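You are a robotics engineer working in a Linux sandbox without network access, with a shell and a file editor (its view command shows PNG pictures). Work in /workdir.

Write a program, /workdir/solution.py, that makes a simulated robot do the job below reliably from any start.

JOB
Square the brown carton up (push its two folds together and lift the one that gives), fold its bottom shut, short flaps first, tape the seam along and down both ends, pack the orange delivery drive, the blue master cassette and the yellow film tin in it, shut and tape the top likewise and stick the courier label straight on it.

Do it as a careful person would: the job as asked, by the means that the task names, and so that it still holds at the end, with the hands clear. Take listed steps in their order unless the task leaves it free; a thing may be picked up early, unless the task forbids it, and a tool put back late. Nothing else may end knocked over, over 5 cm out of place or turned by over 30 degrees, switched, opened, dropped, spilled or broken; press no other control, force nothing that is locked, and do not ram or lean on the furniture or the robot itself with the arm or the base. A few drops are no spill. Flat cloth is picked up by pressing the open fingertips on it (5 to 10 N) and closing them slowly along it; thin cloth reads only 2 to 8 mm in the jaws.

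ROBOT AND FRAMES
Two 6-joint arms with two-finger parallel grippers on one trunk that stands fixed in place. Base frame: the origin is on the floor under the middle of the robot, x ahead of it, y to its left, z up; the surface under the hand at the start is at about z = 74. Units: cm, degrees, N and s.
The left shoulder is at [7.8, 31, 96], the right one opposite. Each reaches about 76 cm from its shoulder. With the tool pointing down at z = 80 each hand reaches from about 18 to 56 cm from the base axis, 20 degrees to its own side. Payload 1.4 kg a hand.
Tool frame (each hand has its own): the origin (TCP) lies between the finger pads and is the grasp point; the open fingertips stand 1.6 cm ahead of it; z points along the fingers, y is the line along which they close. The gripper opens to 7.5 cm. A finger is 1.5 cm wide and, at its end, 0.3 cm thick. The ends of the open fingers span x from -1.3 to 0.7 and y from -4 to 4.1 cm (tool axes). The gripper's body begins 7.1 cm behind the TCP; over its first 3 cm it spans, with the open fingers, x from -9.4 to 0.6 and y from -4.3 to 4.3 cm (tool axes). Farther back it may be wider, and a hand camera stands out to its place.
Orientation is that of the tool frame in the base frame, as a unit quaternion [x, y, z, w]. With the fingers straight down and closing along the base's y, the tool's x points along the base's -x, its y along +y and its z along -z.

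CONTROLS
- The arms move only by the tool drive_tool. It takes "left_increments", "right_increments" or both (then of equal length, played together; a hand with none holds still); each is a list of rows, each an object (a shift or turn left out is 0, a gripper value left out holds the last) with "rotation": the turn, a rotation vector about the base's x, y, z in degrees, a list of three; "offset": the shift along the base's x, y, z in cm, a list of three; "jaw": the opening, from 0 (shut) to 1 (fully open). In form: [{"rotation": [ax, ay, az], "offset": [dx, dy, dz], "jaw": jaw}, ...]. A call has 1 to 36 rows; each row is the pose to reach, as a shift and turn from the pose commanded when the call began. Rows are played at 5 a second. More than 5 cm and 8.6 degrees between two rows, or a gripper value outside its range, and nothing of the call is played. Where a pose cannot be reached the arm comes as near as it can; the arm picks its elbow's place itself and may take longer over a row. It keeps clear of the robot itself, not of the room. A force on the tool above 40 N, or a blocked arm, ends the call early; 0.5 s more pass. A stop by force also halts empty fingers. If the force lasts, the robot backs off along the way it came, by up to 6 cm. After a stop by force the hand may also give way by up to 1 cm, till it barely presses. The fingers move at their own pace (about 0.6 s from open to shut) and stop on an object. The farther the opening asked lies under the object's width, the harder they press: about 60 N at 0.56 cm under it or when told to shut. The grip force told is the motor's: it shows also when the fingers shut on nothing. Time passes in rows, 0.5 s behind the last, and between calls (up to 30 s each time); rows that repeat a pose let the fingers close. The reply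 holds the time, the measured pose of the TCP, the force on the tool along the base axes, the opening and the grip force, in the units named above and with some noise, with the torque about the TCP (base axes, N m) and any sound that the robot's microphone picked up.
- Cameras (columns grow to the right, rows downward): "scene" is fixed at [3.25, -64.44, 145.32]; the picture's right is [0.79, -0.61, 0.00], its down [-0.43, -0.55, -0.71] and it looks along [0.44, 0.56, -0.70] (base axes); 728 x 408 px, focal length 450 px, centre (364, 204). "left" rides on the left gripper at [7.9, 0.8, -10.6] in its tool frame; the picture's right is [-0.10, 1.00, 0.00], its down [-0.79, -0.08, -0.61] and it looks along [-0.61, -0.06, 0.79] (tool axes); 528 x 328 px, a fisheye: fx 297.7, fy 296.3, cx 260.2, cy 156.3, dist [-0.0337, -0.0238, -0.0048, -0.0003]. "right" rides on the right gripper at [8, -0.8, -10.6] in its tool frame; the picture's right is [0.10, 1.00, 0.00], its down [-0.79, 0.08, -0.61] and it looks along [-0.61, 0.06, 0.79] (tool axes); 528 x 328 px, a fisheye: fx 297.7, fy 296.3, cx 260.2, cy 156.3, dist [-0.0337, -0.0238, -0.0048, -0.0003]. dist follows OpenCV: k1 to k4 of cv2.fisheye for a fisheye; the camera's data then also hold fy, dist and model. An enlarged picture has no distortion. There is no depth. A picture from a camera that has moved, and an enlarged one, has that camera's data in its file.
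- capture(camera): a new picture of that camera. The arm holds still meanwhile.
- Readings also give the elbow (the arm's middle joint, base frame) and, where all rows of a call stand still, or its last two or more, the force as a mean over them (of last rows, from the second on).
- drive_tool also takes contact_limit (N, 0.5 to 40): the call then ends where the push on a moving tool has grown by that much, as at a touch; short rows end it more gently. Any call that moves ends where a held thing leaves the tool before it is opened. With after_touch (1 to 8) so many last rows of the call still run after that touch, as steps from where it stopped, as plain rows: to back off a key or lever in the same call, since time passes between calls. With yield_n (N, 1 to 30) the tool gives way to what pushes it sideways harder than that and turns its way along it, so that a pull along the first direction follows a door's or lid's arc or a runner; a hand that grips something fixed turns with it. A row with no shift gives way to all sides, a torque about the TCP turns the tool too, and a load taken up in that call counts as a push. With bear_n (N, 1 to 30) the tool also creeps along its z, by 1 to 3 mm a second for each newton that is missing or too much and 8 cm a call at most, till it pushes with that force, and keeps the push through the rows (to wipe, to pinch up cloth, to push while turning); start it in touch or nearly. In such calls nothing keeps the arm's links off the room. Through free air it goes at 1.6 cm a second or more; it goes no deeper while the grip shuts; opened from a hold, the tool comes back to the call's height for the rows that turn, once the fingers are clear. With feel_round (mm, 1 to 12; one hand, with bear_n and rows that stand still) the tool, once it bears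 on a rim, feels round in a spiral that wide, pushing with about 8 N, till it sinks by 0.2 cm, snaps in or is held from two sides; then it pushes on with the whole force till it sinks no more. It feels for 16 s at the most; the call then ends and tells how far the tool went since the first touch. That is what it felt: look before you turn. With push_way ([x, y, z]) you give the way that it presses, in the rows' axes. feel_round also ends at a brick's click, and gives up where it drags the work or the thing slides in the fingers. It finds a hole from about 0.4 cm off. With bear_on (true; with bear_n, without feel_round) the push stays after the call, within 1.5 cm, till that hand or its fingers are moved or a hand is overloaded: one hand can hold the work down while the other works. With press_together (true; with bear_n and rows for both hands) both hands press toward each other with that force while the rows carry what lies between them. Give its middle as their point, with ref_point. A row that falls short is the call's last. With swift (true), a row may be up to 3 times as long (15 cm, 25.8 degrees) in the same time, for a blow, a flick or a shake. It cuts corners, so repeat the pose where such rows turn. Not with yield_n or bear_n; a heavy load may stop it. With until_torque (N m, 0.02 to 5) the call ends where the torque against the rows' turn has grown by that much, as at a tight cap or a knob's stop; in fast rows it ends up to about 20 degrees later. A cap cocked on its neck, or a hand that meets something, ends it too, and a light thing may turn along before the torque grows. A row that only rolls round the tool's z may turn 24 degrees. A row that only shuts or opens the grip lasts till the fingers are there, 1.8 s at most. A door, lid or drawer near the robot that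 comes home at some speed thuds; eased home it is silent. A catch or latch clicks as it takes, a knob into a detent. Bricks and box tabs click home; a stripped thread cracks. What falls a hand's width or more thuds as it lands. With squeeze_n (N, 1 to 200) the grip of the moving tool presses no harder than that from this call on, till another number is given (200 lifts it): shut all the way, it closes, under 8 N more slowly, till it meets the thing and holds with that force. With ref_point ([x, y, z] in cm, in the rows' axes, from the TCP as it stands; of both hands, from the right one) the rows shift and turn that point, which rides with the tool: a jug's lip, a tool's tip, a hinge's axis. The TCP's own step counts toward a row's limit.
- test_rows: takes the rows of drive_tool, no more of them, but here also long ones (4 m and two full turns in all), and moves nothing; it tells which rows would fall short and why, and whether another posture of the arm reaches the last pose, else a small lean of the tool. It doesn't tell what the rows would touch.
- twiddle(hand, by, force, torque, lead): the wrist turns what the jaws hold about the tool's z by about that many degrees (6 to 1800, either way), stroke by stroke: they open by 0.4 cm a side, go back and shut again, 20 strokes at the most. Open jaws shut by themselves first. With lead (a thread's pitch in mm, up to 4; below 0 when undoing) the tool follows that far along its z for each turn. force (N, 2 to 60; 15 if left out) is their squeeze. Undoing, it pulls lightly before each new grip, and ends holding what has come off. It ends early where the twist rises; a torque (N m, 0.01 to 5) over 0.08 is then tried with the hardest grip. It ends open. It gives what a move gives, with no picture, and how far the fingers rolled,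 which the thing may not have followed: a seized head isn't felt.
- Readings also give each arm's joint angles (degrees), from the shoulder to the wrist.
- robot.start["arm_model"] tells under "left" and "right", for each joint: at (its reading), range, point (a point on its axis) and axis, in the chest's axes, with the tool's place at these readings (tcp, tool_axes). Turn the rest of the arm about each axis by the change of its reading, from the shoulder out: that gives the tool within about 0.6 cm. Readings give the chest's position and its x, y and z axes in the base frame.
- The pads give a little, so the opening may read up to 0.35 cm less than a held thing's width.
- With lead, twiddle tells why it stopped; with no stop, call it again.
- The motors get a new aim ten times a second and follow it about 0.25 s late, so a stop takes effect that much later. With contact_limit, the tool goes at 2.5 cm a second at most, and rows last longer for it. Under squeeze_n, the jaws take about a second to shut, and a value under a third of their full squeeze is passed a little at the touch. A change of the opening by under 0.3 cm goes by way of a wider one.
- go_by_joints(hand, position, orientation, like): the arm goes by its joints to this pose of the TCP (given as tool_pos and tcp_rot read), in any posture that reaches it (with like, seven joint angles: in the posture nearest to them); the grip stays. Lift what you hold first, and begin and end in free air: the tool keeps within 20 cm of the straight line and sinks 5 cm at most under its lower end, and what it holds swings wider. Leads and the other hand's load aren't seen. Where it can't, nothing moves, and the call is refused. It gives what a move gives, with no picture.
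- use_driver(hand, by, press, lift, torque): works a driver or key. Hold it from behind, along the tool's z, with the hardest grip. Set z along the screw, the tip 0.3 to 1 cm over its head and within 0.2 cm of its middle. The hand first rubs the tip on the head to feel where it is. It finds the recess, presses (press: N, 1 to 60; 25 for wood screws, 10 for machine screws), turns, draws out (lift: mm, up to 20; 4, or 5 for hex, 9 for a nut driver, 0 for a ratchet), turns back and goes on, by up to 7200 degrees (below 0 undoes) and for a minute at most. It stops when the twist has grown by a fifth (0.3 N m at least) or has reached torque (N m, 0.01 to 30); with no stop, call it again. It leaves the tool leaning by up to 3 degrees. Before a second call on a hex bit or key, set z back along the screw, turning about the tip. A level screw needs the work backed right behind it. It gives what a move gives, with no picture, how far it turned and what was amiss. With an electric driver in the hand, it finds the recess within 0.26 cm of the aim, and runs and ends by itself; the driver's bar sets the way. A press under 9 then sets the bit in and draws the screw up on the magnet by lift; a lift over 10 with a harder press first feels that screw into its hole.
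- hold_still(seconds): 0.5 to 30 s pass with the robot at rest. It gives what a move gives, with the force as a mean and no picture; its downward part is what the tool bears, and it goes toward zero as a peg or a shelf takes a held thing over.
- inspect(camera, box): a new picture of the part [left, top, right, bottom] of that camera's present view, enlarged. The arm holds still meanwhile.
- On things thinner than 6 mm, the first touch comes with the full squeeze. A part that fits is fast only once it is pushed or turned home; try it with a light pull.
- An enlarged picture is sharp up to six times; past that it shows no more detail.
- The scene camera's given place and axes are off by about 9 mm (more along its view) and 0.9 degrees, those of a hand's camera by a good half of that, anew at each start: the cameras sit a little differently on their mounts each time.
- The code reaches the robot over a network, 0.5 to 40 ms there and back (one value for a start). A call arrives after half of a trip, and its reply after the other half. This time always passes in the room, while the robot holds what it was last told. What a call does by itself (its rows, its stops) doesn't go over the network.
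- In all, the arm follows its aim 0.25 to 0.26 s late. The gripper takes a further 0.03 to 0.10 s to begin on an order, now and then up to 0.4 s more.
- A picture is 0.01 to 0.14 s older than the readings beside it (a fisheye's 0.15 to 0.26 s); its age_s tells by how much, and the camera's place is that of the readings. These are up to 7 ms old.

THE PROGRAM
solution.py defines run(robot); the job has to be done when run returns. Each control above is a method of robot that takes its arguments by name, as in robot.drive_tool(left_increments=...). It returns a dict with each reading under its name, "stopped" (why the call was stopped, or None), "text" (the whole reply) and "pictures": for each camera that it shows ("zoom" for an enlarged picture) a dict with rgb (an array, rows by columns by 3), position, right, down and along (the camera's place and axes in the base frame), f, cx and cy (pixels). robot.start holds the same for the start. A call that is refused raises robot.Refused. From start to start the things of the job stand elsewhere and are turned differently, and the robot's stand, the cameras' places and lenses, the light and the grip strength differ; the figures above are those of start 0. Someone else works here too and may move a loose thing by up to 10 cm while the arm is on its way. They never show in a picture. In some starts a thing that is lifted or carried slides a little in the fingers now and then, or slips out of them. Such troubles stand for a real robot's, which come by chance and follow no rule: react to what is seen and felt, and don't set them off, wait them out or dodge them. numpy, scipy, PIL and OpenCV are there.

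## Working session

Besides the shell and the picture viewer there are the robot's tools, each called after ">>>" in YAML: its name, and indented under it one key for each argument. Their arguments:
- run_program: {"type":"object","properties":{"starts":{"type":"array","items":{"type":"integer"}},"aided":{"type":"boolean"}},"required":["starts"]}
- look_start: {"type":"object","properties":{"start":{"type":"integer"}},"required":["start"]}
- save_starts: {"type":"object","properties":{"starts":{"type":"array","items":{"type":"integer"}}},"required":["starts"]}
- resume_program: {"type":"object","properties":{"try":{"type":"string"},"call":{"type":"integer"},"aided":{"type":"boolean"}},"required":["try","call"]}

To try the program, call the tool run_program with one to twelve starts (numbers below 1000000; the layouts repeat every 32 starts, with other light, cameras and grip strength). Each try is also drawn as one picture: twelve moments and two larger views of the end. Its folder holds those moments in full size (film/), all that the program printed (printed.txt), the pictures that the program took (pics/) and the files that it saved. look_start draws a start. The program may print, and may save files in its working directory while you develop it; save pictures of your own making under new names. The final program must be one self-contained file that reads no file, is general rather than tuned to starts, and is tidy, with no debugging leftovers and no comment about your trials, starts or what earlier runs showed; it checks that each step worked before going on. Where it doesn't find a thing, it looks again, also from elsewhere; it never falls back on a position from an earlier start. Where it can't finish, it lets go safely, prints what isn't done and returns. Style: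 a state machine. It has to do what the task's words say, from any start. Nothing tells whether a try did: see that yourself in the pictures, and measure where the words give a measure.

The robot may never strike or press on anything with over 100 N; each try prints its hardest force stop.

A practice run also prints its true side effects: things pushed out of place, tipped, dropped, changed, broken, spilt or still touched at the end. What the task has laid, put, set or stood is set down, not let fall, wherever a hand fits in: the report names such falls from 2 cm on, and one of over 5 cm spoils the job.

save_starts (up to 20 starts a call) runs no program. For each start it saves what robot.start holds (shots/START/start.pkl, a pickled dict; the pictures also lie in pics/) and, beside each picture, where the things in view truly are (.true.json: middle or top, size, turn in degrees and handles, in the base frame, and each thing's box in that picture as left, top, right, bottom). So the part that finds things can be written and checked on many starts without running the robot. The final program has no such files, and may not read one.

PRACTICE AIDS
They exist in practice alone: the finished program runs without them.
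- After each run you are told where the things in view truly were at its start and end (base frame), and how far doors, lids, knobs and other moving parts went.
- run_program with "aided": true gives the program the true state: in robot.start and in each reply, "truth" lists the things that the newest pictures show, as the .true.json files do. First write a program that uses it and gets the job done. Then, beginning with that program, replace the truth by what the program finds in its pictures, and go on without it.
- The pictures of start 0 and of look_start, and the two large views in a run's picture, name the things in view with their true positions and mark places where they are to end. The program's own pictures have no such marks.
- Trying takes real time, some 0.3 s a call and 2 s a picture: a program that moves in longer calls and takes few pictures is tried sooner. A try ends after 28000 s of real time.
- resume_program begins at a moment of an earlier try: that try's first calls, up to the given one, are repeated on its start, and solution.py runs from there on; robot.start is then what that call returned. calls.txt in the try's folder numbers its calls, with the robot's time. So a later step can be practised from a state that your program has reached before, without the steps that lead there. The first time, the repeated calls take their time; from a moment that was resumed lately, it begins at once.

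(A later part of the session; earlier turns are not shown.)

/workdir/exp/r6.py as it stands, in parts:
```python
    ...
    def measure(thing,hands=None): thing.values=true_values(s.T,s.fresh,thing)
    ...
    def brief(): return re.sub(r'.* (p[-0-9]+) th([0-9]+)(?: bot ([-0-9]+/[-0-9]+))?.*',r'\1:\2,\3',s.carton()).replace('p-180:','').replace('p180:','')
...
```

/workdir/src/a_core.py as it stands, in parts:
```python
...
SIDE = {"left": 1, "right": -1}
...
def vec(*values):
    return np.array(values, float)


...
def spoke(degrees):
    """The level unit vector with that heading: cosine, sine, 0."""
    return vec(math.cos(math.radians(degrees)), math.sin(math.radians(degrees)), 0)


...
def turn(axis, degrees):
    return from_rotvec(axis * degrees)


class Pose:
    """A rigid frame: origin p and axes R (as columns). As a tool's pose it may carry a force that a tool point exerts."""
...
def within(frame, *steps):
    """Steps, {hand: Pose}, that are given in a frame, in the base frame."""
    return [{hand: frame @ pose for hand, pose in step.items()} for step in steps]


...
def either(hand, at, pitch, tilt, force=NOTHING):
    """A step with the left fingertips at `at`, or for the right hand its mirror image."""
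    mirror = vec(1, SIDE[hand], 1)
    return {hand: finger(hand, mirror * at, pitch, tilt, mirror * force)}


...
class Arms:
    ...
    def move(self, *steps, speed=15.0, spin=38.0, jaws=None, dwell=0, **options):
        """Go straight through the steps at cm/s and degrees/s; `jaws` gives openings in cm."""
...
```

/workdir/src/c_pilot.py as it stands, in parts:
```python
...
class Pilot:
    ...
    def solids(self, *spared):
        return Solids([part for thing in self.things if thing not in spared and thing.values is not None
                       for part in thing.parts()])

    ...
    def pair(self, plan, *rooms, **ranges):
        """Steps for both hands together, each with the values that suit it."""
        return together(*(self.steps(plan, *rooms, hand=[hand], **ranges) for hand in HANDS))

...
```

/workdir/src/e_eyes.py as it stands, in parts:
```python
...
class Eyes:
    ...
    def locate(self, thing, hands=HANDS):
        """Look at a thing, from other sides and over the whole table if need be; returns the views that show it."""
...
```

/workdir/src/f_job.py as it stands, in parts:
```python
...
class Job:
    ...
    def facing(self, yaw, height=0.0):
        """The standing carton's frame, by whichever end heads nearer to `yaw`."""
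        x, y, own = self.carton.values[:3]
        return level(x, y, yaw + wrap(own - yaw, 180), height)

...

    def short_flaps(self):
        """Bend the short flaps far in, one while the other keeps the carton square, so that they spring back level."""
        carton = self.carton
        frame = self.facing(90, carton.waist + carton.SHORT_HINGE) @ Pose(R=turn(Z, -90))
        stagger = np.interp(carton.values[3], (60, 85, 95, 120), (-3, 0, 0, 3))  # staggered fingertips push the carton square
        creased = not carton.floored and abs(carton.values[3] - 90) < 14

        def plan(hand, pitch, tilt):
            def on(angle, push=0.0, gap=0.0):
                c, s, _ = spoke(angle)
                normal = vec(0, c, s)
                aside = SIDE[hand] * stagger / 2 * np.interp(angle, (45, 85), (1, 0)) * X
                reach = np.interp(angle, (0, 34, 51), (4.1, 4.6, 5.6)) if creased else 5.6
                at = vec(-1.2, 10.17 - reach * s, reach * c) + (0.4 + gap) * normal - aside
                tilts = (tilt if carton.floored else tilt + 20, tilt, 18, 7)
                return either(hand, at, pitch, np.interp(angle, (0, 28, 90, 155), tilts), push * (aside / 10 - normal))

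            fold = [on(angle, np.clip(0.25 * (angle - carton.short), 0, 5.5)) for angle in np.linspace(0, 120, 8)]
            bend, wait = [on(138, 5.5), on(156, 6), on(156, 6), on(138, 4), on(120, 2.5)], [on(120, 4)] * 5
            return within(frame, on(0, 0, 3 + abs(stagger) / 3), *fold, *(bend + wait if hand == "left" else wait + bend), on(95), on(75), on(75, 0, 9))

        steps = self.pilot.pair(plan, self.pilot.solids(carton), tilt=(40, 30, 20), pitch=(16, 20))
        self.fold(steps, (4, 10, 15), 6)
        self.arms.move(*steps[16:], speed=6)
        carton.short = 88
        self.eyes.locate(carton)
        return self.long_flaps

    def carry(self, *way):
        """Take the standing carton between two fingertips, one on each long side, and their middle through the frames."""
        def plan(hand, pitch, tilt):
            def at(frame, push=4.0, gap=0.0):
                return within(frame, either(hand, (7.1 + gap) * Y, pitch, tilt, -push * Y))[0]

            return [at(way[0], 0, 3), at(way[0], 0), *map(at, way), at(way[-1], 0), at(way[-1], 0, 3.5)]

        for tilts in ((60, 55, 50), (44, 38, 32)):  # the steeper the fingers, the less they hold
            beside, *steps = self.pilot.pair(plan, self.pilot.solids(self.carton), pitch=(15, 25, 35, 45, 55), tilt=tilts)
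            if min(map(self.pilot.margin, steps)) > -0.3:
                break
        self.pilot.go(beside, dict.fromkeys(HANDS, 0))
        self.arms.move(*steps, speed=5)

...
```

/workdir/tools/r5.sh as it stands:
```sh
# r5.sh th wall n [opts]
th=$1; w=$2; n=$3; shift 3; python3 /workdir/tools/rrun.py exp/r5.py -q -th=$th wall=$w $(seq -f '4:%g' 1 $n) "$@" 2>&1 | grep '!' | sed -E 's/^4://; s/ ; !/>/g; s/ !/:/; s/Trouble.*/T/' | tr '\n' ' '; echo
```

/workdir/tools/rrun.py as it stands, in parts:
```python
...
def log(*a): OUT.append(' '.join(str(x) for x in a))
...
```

View /workdir/tmp/m.png

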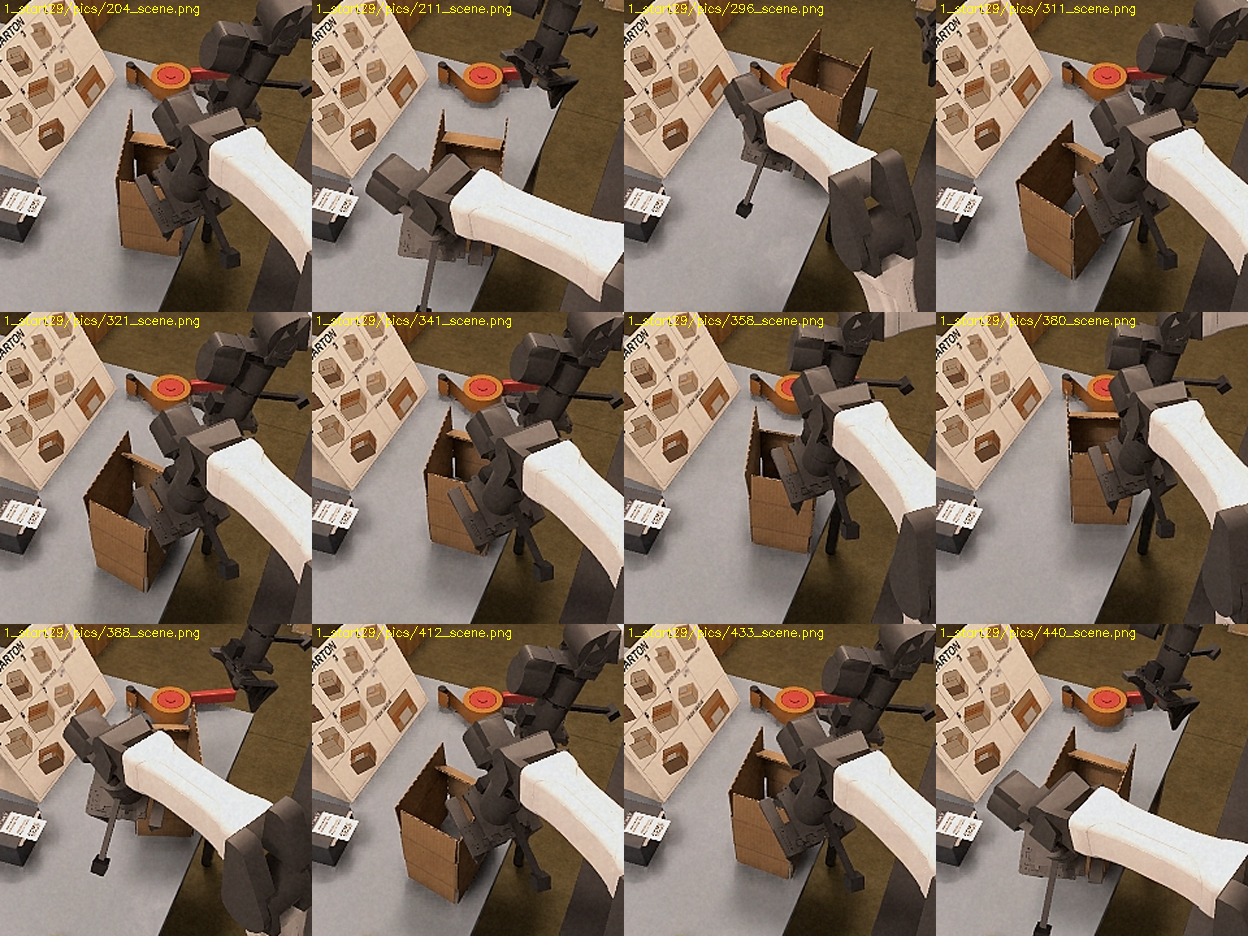

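```bash
cd /workdir && cat tools/r6.sh exp/r6.py; grep -n "def put" -A22 tools/replica.py | head -60; grep -n "def either" -B22 -A8 src/a_core.py
```

```text
# r5.sh th wall n [opts]
th=$1; w=$2; n=$3; shift 3; python3 /workdir/tools/rrun.py exp/r6.py -q -th=$th wall=$w $(seq -f '4:%g' 1 $n) "$@" 2>&1 | grep '!' | sed -E 's/^4://; s/ ; !/>/g; s/ !/:/; s/Trouble.*/T/' | tr '\n' ' '; echo
def main(s):
    global SG; SG=float(OPT.get("sg",4))
    job=Job(s); E=job.eyes; R=s._r; lay=R.lay; m=R.m; c=job.carton; th=float(OPT.get('th',42))
    def measure(thing,hands=None): thing.values=true_values(s.T,s.fresh,thing)
    for t in all_things(job): measure(t)
    E.locate=measure; job.flat_place=level(44,-3,0)
    for k,t in enumerate(job.items):
        b=m.body(TRUE_NAME[t.name]); R.d.qpos[m.jnt_qposadr[b.jntadr[0]]:][:2]=(.45,.5+.12*k)
    R.put(level(43,-3,90+(90-th)*.5,11.47)@Pose(R=turn(X,180)),th); s.hold_still(seconds=.1); c.lying=False; c.short=c.CREASED
    for t in all_things(job): measure(t)
    t0=c.values[3]; c.values+=R.rng.normal(0,1,4)*(.4,.3,1,2)
    trace_moves(job,OPT.get('t','').split(','))
    def brief(): return re.sub(r'.* (p[-0-9]+) th([0-9]+)(?: bot ([-0-9]+/[-0-9]+))?.*',r'\1:\2,\3',s.carton()).replace('p-180:','').replace('p180:','')
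    try: job.short_flaps()
    finally: log('!'+brief())
70:    def put(s,B,th,flaps={}):
71-        d=vec(-math.cos(math.radians(th)),math.sin(math.radians(th)),0); s.d.joint('carton').qpos[:]=np.r_[B@(10*X-6.5*d)/100,Rotation.from_matrix(B.R).as_quat(scalar_first=True)]
72-        for n,a in [(w+' wall',th) for w in('left','back','right')]+list(flaps.items()):
73-            s.d.joint(n).qpos=math.radians(a); s.m.qpos_spring[s.m.joint(n).qposadr[0]]=math.radians(a); s.rest[[c[0] for c in s.cre].index(n)]=math.radians(a)
74-        s._run(0.3,{}); s.hits={}
75-    def _run(s,dt,q1):
76-        n=max(1,int(round(dt/0.02))); q0=dict(s.q); m,d=s.m,s.d
77-        for i in range(n):
78-            for h in HANDS:
79-                d.ctrl[s.ai[h]]=np.radians(q0[h]+(q1.get(h,q0[h])-q0[h])*(i+1)/n-s.M[h].at)
80-                s.jc[h]+=np.clip(s.jaw[h]-(0.1 if s.jaw[h]==0 else 0)-s.jc[h],-.033,.033); d.ctrl[s.ai[h][5]+1:s.ai[h][5]+3]=s.jc[h]*.0375
81-            for _ in range(5):
82-                mujoco.mj_step(m,d,2); th=d.qpos[s.ci]; y=math.radians(9); k=9/70
83-                s.rest=np.maximum(s.rest,0.64*th-0.2); m.qpos_spring[s.ci]=np.where(s.isflap,np.clip(s.rest,th-0.28,th+0.28),np.maximum(s.rest,.035))
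84-        s.q.update(q1); f=np.zeros(6)
85-        for i,(a,b) in enumerate(d.contact.geom[:d.ncon]):
86-            a,b=sorted((s.names[a],s.names[b])); arm=[x for x in(a,b) if x.startswith(('left_','right_'))]; ab=a+'|'+b
87-            if any('finger' not in x for x in arm) or len(arm)==2 or any(k in ab for k in('leaflet','feeder','stand')) or ('table' not in ab and 'handle' not in ab and ('gun' in ab or a in s.items or b in s.items)):
88-                mujoco.mj_contactForce(m,d,i,f); key=ab.replace('fingerp','finger').replace('fingern','finger')
89-                if f[0]>0.05 and not ((a in s.items or b in s.items) and ('finger' in ab or 'bottom flap' in ab or (a in s.items and b in s.items) or f[0]<2)) and 'roller' not in ab: s.hits[key]=max(s.hits.get(key,0),f[0])
90-    def _joints(s,h): return np.degrees(s.d.qpos[s.qi[h]])+s.M[h].at
91-    def _force(s,h):
92-        q=s._joints(h); P,pts,ax=s.M[h].chain(q); J=np.vstack([np.cross(ax,P.p-pts).T/100,ax.T])
98-
99-def level(x, y, yaw, height=0.0):
100-    """A frame on the table, or that high over it."""
101-    return Pose((x, y, TABLE + height), turn(Z, yaw))
102-
103-
104-def finger(hand, at, pitch=0.0, tilt=0.0, force=NOTHING, yaw=0.0, roll=0.0):
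105-    """The pose with the fingertips at `at`: pitched to point ahead, and tilted out to the hand's own side."""
106-    axes = turn(Z, yaw) @ turn(Y, -pitch) @ turn(X, -SIDE[hand] * tilt) @ turn(Z, -SIDE[hand] * roll) @ DOWN
107-    return placing(TIP, at, axes, force)
108-
109-
110-def within(frame, *steps):
111-    """Steps, {hand: Pose}, that are given in a frame, in the base frame."""
112-    return [{hand: frame @ pose for hand, pose in step.items()} for step in steps]
113-
114-
115-def together(left, right):
116-    """Steps for both hands, from the steps of each."""
117-    return [{**a, **b} for a, b in zip(left, right)]
118-
119-
120:def either(hand, at, pitch, tilt, force=NOTHING):
121-    """A step with the left fingertips at `at`, or for the right hand its mirror image."""
122-    mirror = vec(1, SIDE[hand], 1)
123-    return {hand: finger(hand, mirror * at, pitch, tilt, mirror * force)}
124-
125-
126-# ---------------------------------------------------------------- arms
127-
128-class ArmModel:
```

```bash
cd /workdir && sed -n '/^class Arms/,$p' src/a_core.py; sed -n '/def choose/,$p' src/c_pilot.py
```

```text
class Arms:
    """Both arms. A step, {hand: Pose}, tells where the tools are to be; the orders allow for the soft joints."""

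    SHORTFALL = r"(left|right) hand out of reach.*?row (\d+).*?short by ([\d.]+) cm and ([\d.]+) degrees"

    def __init__(self, robot):
        self.robot, self.reading = robot, robot.start
        chest = Pose(robot.start["chest position"], np.array(robot.start["chest axes"]).T)
        self.model = {hand: ArmModel(robot.start["arm_model"][hand], chest) for hand in HANDS}
        self.load = {hand: (0.0, NOTHING) for hand in HANDS}  # weight carried, and where in the tool
        self.aim, self.sent, self.heard = {}, {}, []
        self.adrift = {}  # by how many cm the commanded pose is in doubt, after stops and rows that fell short
        for hand in HANDS:
            self.take_as_read(hand)

    def take_as_read(self, hand, adrift=0.0):
        self.aim[hand], self.sent[hand], self.adrift[hand] = self.pose(hand), self.read_pose(hand), adrift

    def anchor(self, hand):
        """Make a hand's commanded pose known again, by ordering outright the pose that it is read at."""
        if self.adrift[hand]:
            position, orientation, joints = (self.reading[hand + name] for name in ("_tool_pos", "_tcp_rot", "_joint angles"))
            self.take_as_read(hand)
            with contextlib.suppress(self.robot.Refused):
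                self.reading = self.robot.go_by_joints(hand=hand, position=position, orientation=orientation, like=joints)

    def read_pose(self, hand):
        return Pose(self.reading[hand + "_tool_pos"], Rotation.from_quat(self.reading[hand + "_tcp_rot"]).as_matrix())

    def rest(self):
        self.reading = self.robot.hold_still(seconds=0.5)

    def joints(self, hand):
        return np.array(self.reading[hand + "_joint angles"], float)[ArmModel.USED] + self.model[hand].bias

    def pose(self, hand):
        return self.model[hand].chain(self.joints(hand))[0]

    def tip(self, hand):
        return self.pose(hand) @ TIP

    def lag(self):
        """How far fingertips are from where they are meant to be."""
        return max(np.linalg.norm(self.tip(hand) - self.aim[hand] @ TIP) for hand in HANDS)

    def width(self, hand):
        return self.reading[hand + "_width"]

    def strained(self, hand, joints, pose):
        """The joint angles to order so that the arm rests at `joints` with its load and the pose's force."""
        model, (weight, centre) = self.model[hand], self.load[hand]
        pushes = ((pose.force, pose.point), (weight * Z, centre))
        return joints + sum(model.give(joints, point) @ force for force, point in pushes if force.any())

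    def order(self, hand, pose):
        model = self.model[hand]
        joints = self.strained(hand, model.solve(pose, 4.0)[0], pose)
        if model.room(joints) < 3.0:
            joints = model.solve(model.chain(joints)[0])[0]
        return model.seat.inv() @ model.chain(joints - model.bias)[0]

    def push(self, hand, point=TIP):
        """The force that a tool point exerts, from how far the joints have given way."""
        model, joints = self.model[hand], self.joints(hand)
        ordered = model.solve(model.seat @ self.sent[hand], -10.0)[0] + model.bias
        return np.linalg.lstsq(model.give(joints, point), ordered - self.strained(hand, joints, Pose()), rcond=None)[0]

    def move(self, *steps, speed=15.0, spin=38.0, jaws=None, dwell=0, **options):
        """Go straight through the steps at cm/s and degrees/s; `jaws` gives openings in cm."""
        jaws = jaws or {}
        path = [{hand: self.aim[hand] for hand in HANDS if any(hand in step for step in (jaws, *steps))}]
        clock = [0.0]
        for step in steps or [{}]:
            pairs = [(path[-1][hand], pose) for hand, pose in step.items()]
            times = [max(*a.gap(b) / (speed, spin), np.linalg.norm(a.force - b.force) / (3 * speed)) for a, b in pairs]
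            clock.append(clock[-1] + max(times + [1e-3]))
            path.append({**path[-1], **step})
        rows = [{hand: self.sent[hand] for hand in path[0]}]
        for moment in np.linspace(0, clock[-1], math.ceil(5 * clock[-1]) + 1)[1:]:
            leg, share = divmod(np.interp(moment, clock, np.arange(len(clock))) - 1e-9, 1)
            before, after, last = path[int(leg)], path[int(leg) + 1], rows[-1]
            row = {hand: self.order(hand, before[hand].toward(after[hand], share)) for hand in last}
            parts = int(np.max([last[hand].gap(row[hand]) / (4.9, 8.4) for hand in last])) + 1
            rows += [{hand: last[hand].toward(row[hand], (k + 1) / parts) for hand in last} for k in range(parts)]
        rows = rows[1:] + rows[-1:] * dwell
        for chunk in np.array_split(rows, math.ceil(len(rows) / 36)):
            self.play(chunk, jaws, options)
        self.aim.update(path[-1])

    def play(self, rows, jaws, options):
        call = {}
        for hand in rows[0]:
            begin = self.sent[hand]
            jaw = {"jaw": float(jaws[hand] / OPENING)} if hand in jaws else {}
            call[hand + "_increments"] = [{"offset": (row[hand].p - begin.p).tolist(),
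                                           "rotation": to_rotvec(row[hand].R @ begin.R.T).tolist(), **jaw} for row in rows]
        self.reading = self.robot.drive_tool(**call, **options)
        self.heard.append(str(self.reading.get("heard") or ""))
        if self.reading["stopped"]:
            for hand in HANDS:
                self.take_as_read(hand, 1.0)
            raise Trouble(self.reading["stopped"])
        played = len(rows)
        for hand, row, length, angle in re.findall(self.SHORTFALL, self.reading["text"]):
            played = min(played, int(row))
            self.adrift[hand] += 0.1 + float(length) + float(angle) / 8
        self.sent.update(rows[played - 1])
        if max(self.adrift.values()) > 4.0:
            for hand in rows[0]:
                self.anchor(hand)
                self.aim[hand] = self.pose(hand)
            raise Trouble("a pose was out of reach")
        if played < len(rows):
            self.play(rows[played:], jaws, options)
    def choose(self, plan, avoid=None, opening=0.0, **ranges):
        """The values, early in their ranges, with which plan(**values) gives steps with ample room; and that room."""
        best = (-math.inf, None, None)
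        beside = {hand: self.balls(hand, self.arms.joints(hand), self.arms.width(hand)) for hand in HANDS if self.busy(hand)}
        for ranks in sorted(itertools.product(*(range(len(values)) for values in ranges.values())), key=sum):
            cost, room = 0.08 * sum(ranks), self.AMPLE
            if room - cost <= best[0]:
                break
            choice = {name: values[rank] for (name, values), rank in zip(ranges.items(), ranks)}
            for step in plan(**choice):
                room = min(room, self.margin(step, avoid, opening, beside))
                if room - cost <= best[0]:
                    break
            else:
                best = (room - cost, choice, room)
        return best[1:]

    def steps(self, plan, *rooms, **ranges):
        """The steps of the plan with the values that choose() picks."""
        return plan(**self.choose(plan, *rooms, **ranges)[0])

    def pair(self, plan, *rooms, **ranges):
        """Steps for both hands together, each with the values that suit it."""
        return together(*(self.steps(plan, *rooms, hand=[hand], **ranges) for hand in HANDS))

    def way(self, hand, places, goal, opening):
        """Poses from a hand's place to the goal that keep clear of the things and the other arm; and the room lacking."""
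        arms, model, other = self.arms, self.arms.model[hand], OTHER[hand]
        begin, avoid = places[hand].shifted(NOTHING), self.solids()
        beside = self.balls(other, arms.model[other].solve(places[other])[0], arms.width(other))

        def room(pose):
            return self.margin({hand: pose}, avoid, opening, {other: beside})

        def ladder(pose):
            rungs = np.array([model.solve(pose.shifted(3 * k * Z), 6.0 if k else 3.0)[0] for k in range(10)])
            rungs[1:, 2] = np.maximum(rungs[1:, 2], self.ELBOW + 8)
            return rungs

        ends = [(pose.p, room(pose) - 0.3) for pose in (begin, goal)]
        ups, downs, rise = ladder(begin), ladder(goal), round((goal.p[2] - begin.p[2]) / 3)
        routes = []
        for up, down in {(0, 0), (1, 1), (3, 0), (0, 3), *((k + max(rise, 0), k + max(-rise, 0)) for k in (0, 1, 2, 4, 6))}:
            first, last = ups[:up + 1], downs[:down + 1][::-1]
            for shoulder, elbow in ((0, 0), (-15, 0), (-25, 22)):
                middle = (first[-1] + last[0]) / 2 + (0, shoulder, elbow, 0, 0, 0)
                routes.append(np.vstack([first, middle, last]))
        best = (math.inf, None, None)
        for knots in sorted(routes, key=lambda knots: np.abs(np.diff(knots, axis=0)).max(1).sum()):
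            legs = np.abs(np.diff(knots, axis=0)).max(1)
            cost, poses = 0.01 * legs.sum(), []
            for joints in np.vstack([np.linspace(a, b, int(leg / 5) + 2)[1:] for a, b, leg in zip(knots, knots[1:], legs)]):
                if cost >= best[0]:
                    break
                poses.append(model.chain(joints)[0])
                wanted = min(2.0, *(least + 0.3 * np.linalg.norm(poses[-1].p - end) for end, least in ends))
                cost += max(0.0, wanted - room(poses[-1])) ** 2
            if cost < best[0]:
                best = (cost, poses[:-1] + [goal], cost - 0.01 * legs.sum())
        return best[1], best[2] + max(0.0, -self.apart(self.balls(hand, downs[0], opening), beside)) ** 2

    def go(self, step, jaws=None, speed=22.0):
        """Take the hands to a step through free air, one after the other; an idle hand makes way if it has to."""
        arms, jaws = self.arms, jaws or {}
        for hand in step:
            arms.anchor(hand)
        orders = [list(order) for order in itertools.permutations(step.items())]
        orders += [[(other, self.parked(other)), *order] for order in orders for other in [OTHER[order[0][0]]]
                   if not self.busy(other)]
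        best = (math.inf, None)
        for order in orders:
            places, legs, lack = dict(arms.aim), [], 0.0
            for hand, goal in order:
                if hand in jaws or (places[hand].gap(goal) > (0.1, 0.5)).any():
                    poses, lacking = self.way(hand, places, goal, max(arms.width(hand), jaws.get(hand, 0)))
                    places[hand], lack = goal, lack + lacking
                    legs.append((hand, poses))
            best = min(best, (lack, legs), key=lambda option: option[0])
            if lack < 0.5:
                break
        for hand, poses in best[1]:
            arms.move(*({hand: pose} for pose in poses), speed=speed, spin=41, jaws={hand: jaws[hand]} if hand in jaws else {})

    @staticmethod
    def parked(hand):
        return finger(hand, (34, 36 * SIDE[hand], 95), 15)

    def park(self, *hands):
        self.go({hand: self.parked(hand) for hand in hands or HANDS})

    def outward(self, hand, point):
        """The heading from a hand's shoulder to a point."""
        return heading(point - self.arms.model[hand].points[0])

    def reach(self, hand, points):
        """The level distance from a hand's shoulder to points."""
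        return np.linalg.norm((points - self.arms.model[hand].points[0])[..., :2], axis=-1)
```

```bash
cd /workdir && cp -r src old/src_1610 && python3 - <<'E'
import re
s=open('exp/r6.py').read()
s=s.replace(",th); s.hold_still",",th,dict(zip(('left bottom flap','right bottom flap'),map(float,OPT.get('fl','0,0').split(','))))); s.hold_still")
s=s.replace("    try: job.short_flaps()\n    finally: log('!'+brief())","    log('!'+brief()); y0=c.values[1]\n    try: job.short_flaps()\n    finally: measure(c); log('!'+brief()+'(%.0f)'%(c.values[1]-y0))")
open('exp/r6.py','w').write(s)
E
time bash tools/r6.sh 85 .33 4 -fl=8,57; bash tools/r6.sh 85 .33 4 -fl=57,8;  bash tools/r6.sh 88 .33 4 -fl=28,28
```

```text
1:87,8/56>87,88/88(-0) 2:87,8/56>87,89/89(-1) 3:87,8/56>87,85/83(-1) 4:87,8/56>87,89/84(-1) 
1:87,56/8>87,82/86(2) 2:87,56/8>87,57/8(7)> T 3:87,56/8>87,57/8(7)> T 4:87,56/8>87,80/83(2) 
1:88,28/28>87,89/87(0) 2:88,28/28>88,89/88(-0) 3:88,28/28>88,86/86(0) 4:88,28/28>87,89/87(-0) 
real	0m4.342s
user	0m7.693s
sys	0m0.138s
```

```bash
cd /workdir && cat tools/ed.py && python3 - <<'E'
import sys; sys.path.insert(0,'tools')
from ed import *
s=open('src/f_job.py').read()
a=s.index('    def short_flaps(self):'); b=s.index('    def carry(self')
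new='''    def short_flaps(self):
        """Bend the short flaps far in, so that they spring back level; one hand folds while the other steadies the carton."""
        carton = self.carton
        frame = self.facing(90, carton.waist + carton.SHORT_HINGE) @ Pose(R=turn(Z, -90))
        stagger = np.interp(carton.values[3], (60, 85, 95, 120), (-3, 0, 0, 3))  # staggered fingertips push the carton square
        P = lambda k, d: float(OPT.get(k, d))

        def plan(hand, pitch, tilt):
            def on(angle, push=0.0, gap=0.0, reach=5.6):
                c, s, _ = spoke(angle)
                normal = vec(0, c, s)
                aside = SIDE[hand] * stagger * P('sg', .5) * np.interp(angle, (45, 85), (1, 0)) * X
                if reach > 0: reach = np.interp(angle, (0, 34, 51), (P('r0', 5.6), P('r1', 5.6), 5.6))
                at = vec(-1.2, 10.17 - reach * s, reach * c) + (0.4 + gap) * normal - aside
                tilts = (tilt if carton.floored else tilt + P('t0', 20), tilt, 18, 7)
                return either(hand, at, pitch, np.interp(angle, (0, 28, 90, 155), tilts), push * (aside / 10 - normal))

            fold = [on(angle, min(0.25 * angle, 5.5)) for angle in (0, 17, 34, 51, 69, P('top', 86))]
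            bend, wait, gap = [on(138, 5.5), on(156, 6), on(156, 6), on(138, 4), on(120, 2.5)], [on(120, 4)] * 5, 3 + abs(stagger) / 3
            if hand == "left":
                steps = [on(0, 0, gap), *fold, *fold[-1:] * 8, on(103, 5.5), on(120, 5.5), *bend, *wait]
            else:
                b, z = P('b', 3), P('z', -1)
                brace = [on(0, push, reach=z) for push in (0, b, b, b, b * .5, 0)]
                steps = [on(0, 0, gap, z), *brace, on(0, 0, 2, z), on(0, 0, 2), *fold, on(103, 5.5), on(120, 5.5), *wait, *bend]
            return within(frame, *steps, on(95), on(75), on(75, 0, 9))

        steps = self.pilot.pair(plan, self.pilot.solids(carton), tilt=(40, 30, 20), pitch=(16, 20))
        self.fold(steps, (4, 12, 18, 23), 6)
        self.arms.move(*steps[24:], speed=6)
        carton.short = 88
        self.eyes.locate(carton)
        return self.long_flaps

'''
open('src/f_job.py','w').write(s[:a]+new+s[b:])
E
cat > tools/r7.sh <<'E'
# r7.sh n opts : short flaps from several flap states
n=$1; shift
for c in "85 8,57" "85 57,8" "88 28,28" "88 45,45" "80 0,0" "72 0,0" "64 0,0" "108 0,0" "78 0,25" "78 25,0"; do set -- $c "$@"; th=$1; fl=$2; shift 2; echo -n "$th $fl: "; bash /workdir/tools/r6.sh $th .33 $n -fl=$fl "$@" | sed -E 's/[0-9]+:[0-9]+,[-0-9]+\/[-0-9]+>//g; s/[0-9]+:[0-9]+,>//g'; done
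E
bash tools/r7.sh 6
```

```text
def sub(f,a,b):
    f=__import__('glob').glob('/workdir/src/%s_*.py'%f)[0] if len(f)==1 else f
    s=open(f).read(); assert s.count(a)==1,(f,a[:60],s.count(a)); open(f,'w').write(s.replace(a,b))
def between(f,a,b,new):
    """replace from the start of a up to (not including) b"""
    f=__import__('glob').glob('/workdir/src/%s_*.py'%f)[0] if len(f)==1 else f
    s=open(f).read(); assert s.count(a)==1,(f,a,s.count(a)); i=s.index(a); j=s.index(b,i+len(a)) if b else len(s); open(f,'w').write(s[:i]+new+s[j:])
85 8,57: 88,89/88(-0) 88,89/89(-0) 88,86/86(-0) 88,89/87(-0) 87,86/87(-0) 88,89/89(-0) 
85 57,8: 89,89/88(0) 90,86/88(0) 89,84/85(1) 89,89/87(0) 88,85/88(0) 89,89/88(0) 
88 28,28: 89,89/88(0) 90,88/89(0) 90,86/86(0) 90,89/87(-0) 89,86/88(0) 89,89/88(-0) 
88 45,45: 89,89/88(0) 89,87/88(0) 89,85/86(0) 89,89/87(0) 89,85/89(0) 89,89/88(0) 
80 0,0: 87,89/88(0) 87,88/88(0) 87,85/85(0) 87,89/86(0) 87,86/85(-0) 87,89/88(-0) 
72 0,0: 87,89/88(0) 87,89/88(0) 87,87/85(0) 87,89/87(-0) 87,86/84(-0) 87,89/88(-0) 
64 0,0: 87,89/89(0) 87,69/88(0) 87,87/86(0) 87,71/88(-1) 87,87/82(-1) 57,(1)> T 
108 0,0: 93,87/89(0) 93,86/89(0) 93,78/87(0) 93,84/88(0) 93,82/85(0) 93,88/89(-0) 
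78 0,25: 87,89/88(-0) 87,89/89(-0) 87,87/86(-0) 87,89/87(-0) 87,86/86(-0) 87,89/88(-1) 
78 25,0: 87,89/87(0) 87,86/88(1) 87,83/85(1) 87,87/86(1) 87,85/87(0) 87,89/87(1) 
```

```bash
cd /workdir && for th in 44 50 56; do bash tools/r5.sh $th .33 16 -f=1 | sed -E 's/ ([0-9]+):/\n\1:/g' | tr '\n' ' ' ; echo; done; for o in "-sg=.5" "-sg=.8" "-sg=1.1" "-sg=.8 -t0=0" "-sg=.8 -t0=10"; do echo $o; for th in 64 58 118; do bash tools/r6.sh $th .33 8 $o | sed -E 's/[0-9]+:[0-9]+,>//g'; done; done
```

```text
1:41>83,42/38>87,90/88 2:41>81,35/30>87,86/89 3:41>79,24/28>87,87/86 4:41>72,3/3>87,90/87 5:41>81,26/32>87,87/88 6:41>82,36/25>87,90/89 7:41>71,0/6>87,89/81 8:41>78,23/25>87,90/83 9:41>80,27/29>87,89/86 10:41>72,17/6>87,90/88 11:41>81,39/17>81,39/17 12:41>82,34/32>87,88/87 13:41>77,16/23>87,89/88 14:41>82,40/31>87,90/88 15:41>56,> T 16:41>79,33/4>78,33/4> T  
1:47>83,39/38>87,90/88 2:48>82,37/29>87,87/89 3:48>80,27/32>87,87/86 4:48>78,21/27 ; ROOM -0.4 short_flaps.plan {'hand': 'left', 'tilt': 40, 'pitch': 20}>87,90/88 5:48>79,27/26>87,86/88 6:48>81,34/25>87,90/89 7:48>79,24/29 ; ROOM -4.1 short_flaps.plan {'hand': 'left', 'tilt': 40, 'pitch': 20} ; #14 stopped: force stop left q[25. 53. 22. 76. 76. 22.]>87,90/72> T 8:47>74,18/16>87,90/80 9:48>81,30/30>87,89/85 10:48>81,34/26>87,85/88 11:48>80,36/17>80,35/17> T 12:48>81,33/29>87,89/87 13:47>82,33/33>87,89/87 14:47>82,36/28>87,89/88 15:48>68,15/12>87,86/80 16:48>79,32/3>78,32/3  
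1:54>83,39/37>87,90/89 2:54>83,38/27>87,87/89 3:54>80,28/27 ; ROOM -0.2 short_flaps.plan {'hand': 'right', 'tilt': 40, 'pitch': 20}>87,87/86 4:54>79,24/26>87,90/88 5:54>82,33/32>87,86/88 6:54>81,32/25>87,90/89 7:54>80,26/31>87,90/72 8:54>72,13/12>87,90/79 9:54>82,33/32>87,89/86 10:54>81,32/26>87,85/88 11:54>82,34/29>p-179:82,34/29> T 12:54>83,36/36>87,87/87 13:54>82,32/31>87,89/87 14:54>83,40/30>87,90/88 15:54>73,20/0>87,87/83 16:54>80,31/0>83,43/0  
-sg=.5
87,89/89(0) 87,69/88(0) 87,87/86(0) 87,71/88(-1) 87,87/82(-1) 57,(1)> T 87,72/82(-1) 87,88/77(1) 
50,(-1)> T 52,(0)> T 50,(1) 52,(-1)> T 52,(-0)> T 51,(2)> T 53,(0)> T 49,(-0) 
102,8/19(-2)> T 93,84/89(-0) 93,81/85(-0) 102,22/15(-0)> T 101,24/15(0)> T p-177:105,0/-3(-2)> T 125,1/0(-1) 127,(-0) 
-sg=.8
87,88/89(1) 87,82/87(1) 87,86/85(1) 87,88/86(-0) 87,88/83(-0) 87,89/87(-1) 87,86/78(-0) 8:64, ; #3 stopped: force stop right q[10. 26. 79. 65. 54. -5.]>64,(-0)> T 
50,(-0) 52,(-0)> T 50,(2) 51,(-0) 78,20/19(-3)> T 50,(-0) 87,67/51(-0)> T 8:58, ; #3 stopped: force stop right q[12. 26. 78. 63. 60. -3.]>58,(-0)> T 
103,20/14(0)> T 93,83/89(-0) 93,80/86(0) 93,84/83(-0) 93,77/87(-1) 101,24/15(-1)> T 109,8/12(-2)> T 126,(-0) 
-sg=1.1
87,87/86(0) 87,89/87(1) 87,86/83(0) 87,90/85(0) 87,87/82(-0) 87,90/88(-0) 87,87/77(0) p-172:65,0/-1(0)> T 
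50,(-0) 85,51/0(6)> T 52,(-1) 51,(-1) 86,61/0(7)> T 49,(0) 52,(-1) p-168:56,0/-1(0)> T 
93,90/89(0) 93,83/90(0) 93,78/87(0) 93,78/87(0) 93,81/86(-1) 93,88/90(0) 124,(-1) 103,0/21(-4)> T 
-sg=.8 -t0=0
57,(0)> T p170:61,(1)> T 56,2/0(1) 59,(0)> T p162:61,(1)> T 58,(1)> T 59,(-0)> T 81,26/26(-2)> T 
50,(-0)> T 52,(-1)> T 53,(0)> T 52,(0)> T 52,(1)> T 51,(3)> T 53,(-1)> T 8:58, ; #3 stopped: force stop right q[12. 26. 78. 63. 60. -3.]>58,(-0)> T 
127,(1) 126,(-1) 122,(-3)> T 125,(-1) 125,(0) 127,(-1) 124,(-1) 127,(-1) 
-sg=.8 -t0=10
87,75/90(-0) 87,68/87(-1) 87,67/59(-0)> T 60,(-0)> T 87,68/59(-1)> T 59,(-0)> T 87,67/55(-2)> T 8:64, ; #3 stopped: force stop right q[10. 26. 79. 65. 54. -5.]>64,(-0)> T 
49,(0) 52,(0)> T 51,(0) 52,(-1)> T 52,(0)> T 51,(1)> T 53,(1)> T 8:58, ; #3 stopped: force stop right q[12. 26. 78. 63. 60. -3.]>58,(-0)> T 
128,(-1) 2:118, ; #6 stopped: force stop left q[27. 30. 76. 47. 74. 13.]>128,3/0(-2)> T 117,6/12(-1)> T 125,(-1) 124,4/0(0) 127,(-1) 124,(-1) p179:93,6/63(-6)> T 
```

```bash
cd /workdir && python3 tools/rrun.py exp/r5.py -q -th=50 wall=.33 4:11 -f=1 -t=short_flaps,fold 2>&1 | cut -c1-330 | tail -50; grep -n "def trace_moves" -A22 src/z_dev.py; grep -n "rng" tools/replica.py | cut -c1-250
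```

```text
4:11 !48>80,36/17 ; !80,35/17 ; ! Trouble('a flap did not fold') ['fold:553']
157:def trace_moves(job, states):
158-    A = job.arms; inner = A.move
159-    def move(*a, **k):
160-        import sys; f = sys._getframe(1).f_code.co_name
161-        for part in ([[x] for x in a] if f + '+' in states and a else [a]):
162-            try: inner(*part, **k)
163-            finally:
164-                if f in states or f + '+' in states: status(job, f[:5])
165-    A.move = move
166-
167-def drive(job, state, until=None):
168-    """Plain loop over the states, without retries."""
169-    while state:
170-        t0 = time.process_time(); name = state.__name__; state = state()
171-        status(job, '== %s cpu%.0f' % (name, time.process_time() - t0)); snapshot(job, state and state.__name__)
172-        if not REPLICA: job.arms.robot.save()
173-        if until and until(job, name): break
174-
175-_choose = Pilot.choose
176-def _logged_choose(self, plan, *a, **k):
177-    import sys; choice, room = _choose(self, plan, *a, **k)
178-    if room < float(OPT.get('room', 0)): log('  ROOM %.1f' % room, plan.__qualname__.replace('.<locals>', '')[4:], {n: v if isinstance(v, str) else np.round(v).tolist() for n, v in choice.items()})
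179-    return choice, room
12:        rng=s.rng=np.random.default_rng(seed*100+start); U=lambda a,b:(a+b)/2+min(err,1)*rng.uniform(-1,1)*(b-a)/2
29:            E=Pose(err*rng.normal(0,0.2,3),from_rotvec(err*rng.normal(0,2.0,3))); s.__dict__['E'+h]=E; W=M.tool@E
```

```bash
cd /workdir && python3 tools/rrun.py exp/r5.py -th=50 wall=.33 4:11 -f=1 -t=short_flaps,fold+ 2>&1 | cut -c1-300 | tail -40
```

```text
== 4:11 mu 0.936 tor 0.000513 fr 1.29 crease 1.11 mass 0.07 wall 0.33 mut 0.423
!48>80,36/17
#10 t25 fold L[10.6,1.4,5.4] F-2,-0,-1 w-0.1| R[-10.9,0.9,-1.6] F0,-0,-0 w-0.1|  box 46.5,-2.1,85.4 y5 r-0 p-180 th80 bot 35/17/-4/0
#11 t25 fold L[7.1,1.9,4.9] F1,0,0 w-0.1| R[-10.9,0.9,-1.3] F1,0,-0 w-0.1|  box 46.3,-1.3,85.4 y4 r-0 p-180 th80 bot 35/17/-4/0
#12 t26 fold L[6.3,1.7,4.3] F-3,-0,-3 w-0.1| R[-10.9,0.9,-1.3] F1,0,-0 w-0.1|  box 46.4,-1.4,85.4 y4 r0 p-180 th82 bot 42/17/-4/0
#13 t27 fold L[5.6,1.7,3.6] F-4,-1,-6 w-0.1| R[-10.9,0.9,-1.3] F2,0,-0 w-0.1|  box 46.5,-1.5,85.4 y4 r0 p180 th84 bot 51/17/-3/0 top 0/0/0/1
#14 t28 fold L[4.7,1.6,2.3] F-2,-1,-7 w-0.1| R[-10.9,0.9,-1.3] F1,-0,-0 w-0.1|  box 46.6,-1.6,85.4 y3 r-0 p180 th86 bot 64/17/-2/0 top 0/0/0/1
#15 t29 fold L[4.1,1.5,0.5] F-0,-0,-6 w-0.1| R[-11.0,0.7,-1.4] F-0,-0,-0 w-0.1|  box 46.6,-1.7,85.4 y3 r-0 p180 th87 bot 81/17/0/0
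#16 t30 fold L[4.1,1.5,0.5] F-0,-0,-6 w-0.1| R[-12.9,0.6,-1.4] F-1,0,0 w-0.1|  box 46.6,-1.7,85.4 y3 r-0 p180 th87 bot 82/17/0/0
#17 t32 fold L[4.1,1.5,0.4] F-0,-0,-6 w-0.1| R[-13.0,0.6,4.8] F-1,0,1 w-0.1|  box 46.5,-1.7,85.4 y3 r-0 p-180 th87 bot 83/17/0/0 top 0/0/1/0
#18 t33 fold L[4.1,1.5,0.4] F-0,-0,-6 w-0.1| R[-11.2,0.5,5.0] F0,-0,-0 w-0.1|  box 46.5,-1.7,85.4 y3 r-0 p-180 th87 bot 83/17/0/0 top 0/0/1/0
#19 t33 fold L[4.1,1.5,0.3] F-0,-0,-6 w-0.1| R[-8.6,1.1,5.0] F1,-0,-1 w-0.1|  box 46.5,-1.7,85.4 y3 r-0 p-180 th87 bot 83/22/0/0 top 0/0/1/0
#20 t34 fold L[4.1,1.5,0.3] F-0,-0,-6 w-0.1| R[-7.4,1.1,4.5] F3,-0,-3 w-0.1|  box 46.5,-1.7,85.4 y3 r-0 p180 th87 bot 83/35/0/0 top 0/0/1/0
#21 t35 fold L[4.1,1.5,0.3] F-0,-0,-6 w-0.1| R[-6.2,1.0,3.5] F2,-0,-5 w-0.1|  box 46.5,-1.7,85.4 y3 r-0 p180 th87 bot 84/50/0/0 top 0/0/1/0
#22 t36 fold L[4.1,1.5,0.3] F-0,-0,-6 w-0.1| R[-5.4,1.0,2.3] F2,-0,-6 w-0.1|  box 46.5,-1.7,85.4 y3 r-0 p180 th87 bot 84/65/0/0 top 0/0/1/0
#23 t37 fold L[4.1,1.5,0.2] F-0,-0,-6 w-0.1| R[-4.9,1.0,0.8] F0,-0,-7 w-0.1|  box 46.5,-1.7,85.4 y3 r0 p180 th87 bot 84/82/0/0 top 0/0/1/0
#24 t38 fold L[4.1,1.5,-1.5] F2,-0,-5 w-0.1| R[-4.9,1.0,-0.8] F-2,-1,-7 w-0.1|  box 46.5,-1.7,85.4 y3 r0 p180 th87 bot 100/100/0/0 top 0/0/1/0
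#25 t39 fold L[4.5,1.5,-2.8] F3,-0,-5 w-0.1| R[-5.4,1.0,-2.4] F-3,-1,-7 w-0.1|  box 46.6,-1.7,85.4 y3 r0 p180 th87 bot 112/117/0/0
#26 t40 fold L[5.5,1.4,-4.1] F4,-0,-5 w-0.1| R[-5.4,1.0,-2.4] F-2,-1,-5 w-0.1|  box 46.6,-1.6,85.4 y3 r-0 p180 th87 bot 127/118/0/0
#27 t41 fold L[6.8,1.5,-5.0] F5,-0,-4 w-0.1| R[-5.4,1.0,-2.4] F-2,-1,-5 w-0.1|  box 46.6,-1.6,85.4 y3 r-0 p-180 th87 bot 143/118/0/0
#28 t41 fold L[7.0,1.5,-5.2] F5,0,-3 w-0.1| R[-5.4,1.0,-2.4] F-2,-1,-5 w-0.1|  box 46.5,-1.6,85.4 y3 r-0 p-180 th87 bot 146/118/0/0 top 0/0/1/0
#29 t42 fold L[5.9,1.5,-4.4] F3,0,-3 w-0.1| R[-5.4,1.0,-2.4] F-2,-0,-5 w-0.1|  box 46.6,-1.6,85.4 y3 r-0 p180 th87 bot 132/118/0/0
#30 t43 fold L[4.8,1.5,-3.0] F1,0,-2 w-0.1| R[-5.4,1.0,-2.4] F-2,-0,-5 w-0.1|  box 46.6,-1.6,85.4 y3 r0 p180 th87 bot 115/117/0/0 top 0/0/0/1
#31 t44 fold L[4.8,1.5,-3.0] F2,-0,-4 w-0.1| R[-6.3,1.0,-3.8] F-4,-1,-6 w-0.1|  box 46.6,-1.6,85.4 y3 r0 p180 th87 bot 115/136/0/0
#32 t45 fold L[4.8,1.5,-3.0] F2,-0,-4 w-0.1| R[-7.7,1.1,-4.8] F-5,-1,-5 w-0.1|  box 46.6,-1.7,85.4 y3 r0 p180 th87 bot 115/155/0/0
#33 t48 short L[6.5,1.7,9.7] F1,0,1 w-0.1| R[-7.4,1.0,10.1] F-0,0,0 w-0.1|  box 46.6,-1.8,85.4 y3 r-0 p-180 th87 bot 82/90/0/0
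!87,82/90
```

```bash
cd /workdir && cat > tools/r8.sh <<'E'
# r8.sh n opts: counts of good short flap folds
n=$1; shift
good() { python3 -c "
import sys,re
t=sys.stdin.read(); runs=re.split(r'(?:^| )\d+:(?=\d+[,>])',t)[1:]
ok=0;bad=[]
for k,r in enumerate(runs):
    m=re.findall(r'(\d+),(\d+)/(\d+)',r)
    g='T' not in r and m and min(int(m[-1][1]),int(m[-1][2]))>=76
    ok+=bool(g)
    if not g: bad.append(str(k+1))
print('%d[%s]'%(ok,','.join(bad)),end='  ')"; }
for th in 44 56; do bash /workdir/tools/r5.sh $th .33 $n -f=1 "$@" | good; done; echo -n "| "
for c in "85 8,57" "85 57,8" "88 45,45" "72 0,0" "64 0,0" "115 0,0"; do th=${c% *}; fl=${c#* }; bash /workdir/tools/r6.sh $th .33 $n -fl=$fl "$@" | good; done; echo
E
for o in "-sg=.8" "-sg=.8 -r0=4.4 -r1=4.7" "-sg=1 -r0=4.9 -r1=4.9"; do echo $o; time bash tools/r8.sh 16 $o; done 2>&1 | grep -v -e user -e sys -e '^$'
```

```text
-sg=.8
13[11,15,16]  12[7,8,11,16]  | 16[]  16[]  16[]  16[]  13[8,9,11]  9[3,4,7,9,13,15,16]  
real	2m8.857s
-sg=.8 -r0=4.4 -r1=4.7
15[15]  15[7]  | 16[]  16[]  16[]  15[11]  11[2,8,11,15,16]  13[5,7,15]  
real	2m13.291s
-sg=1 -r0=4.9 -r1=4.9
15[15]  14[7,8]  | 16[]  16[]  16[]  14[1,2]  12[8,11,14,16]  9[3,4,7,11,13,15,16]  
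real	2m27.104s
```

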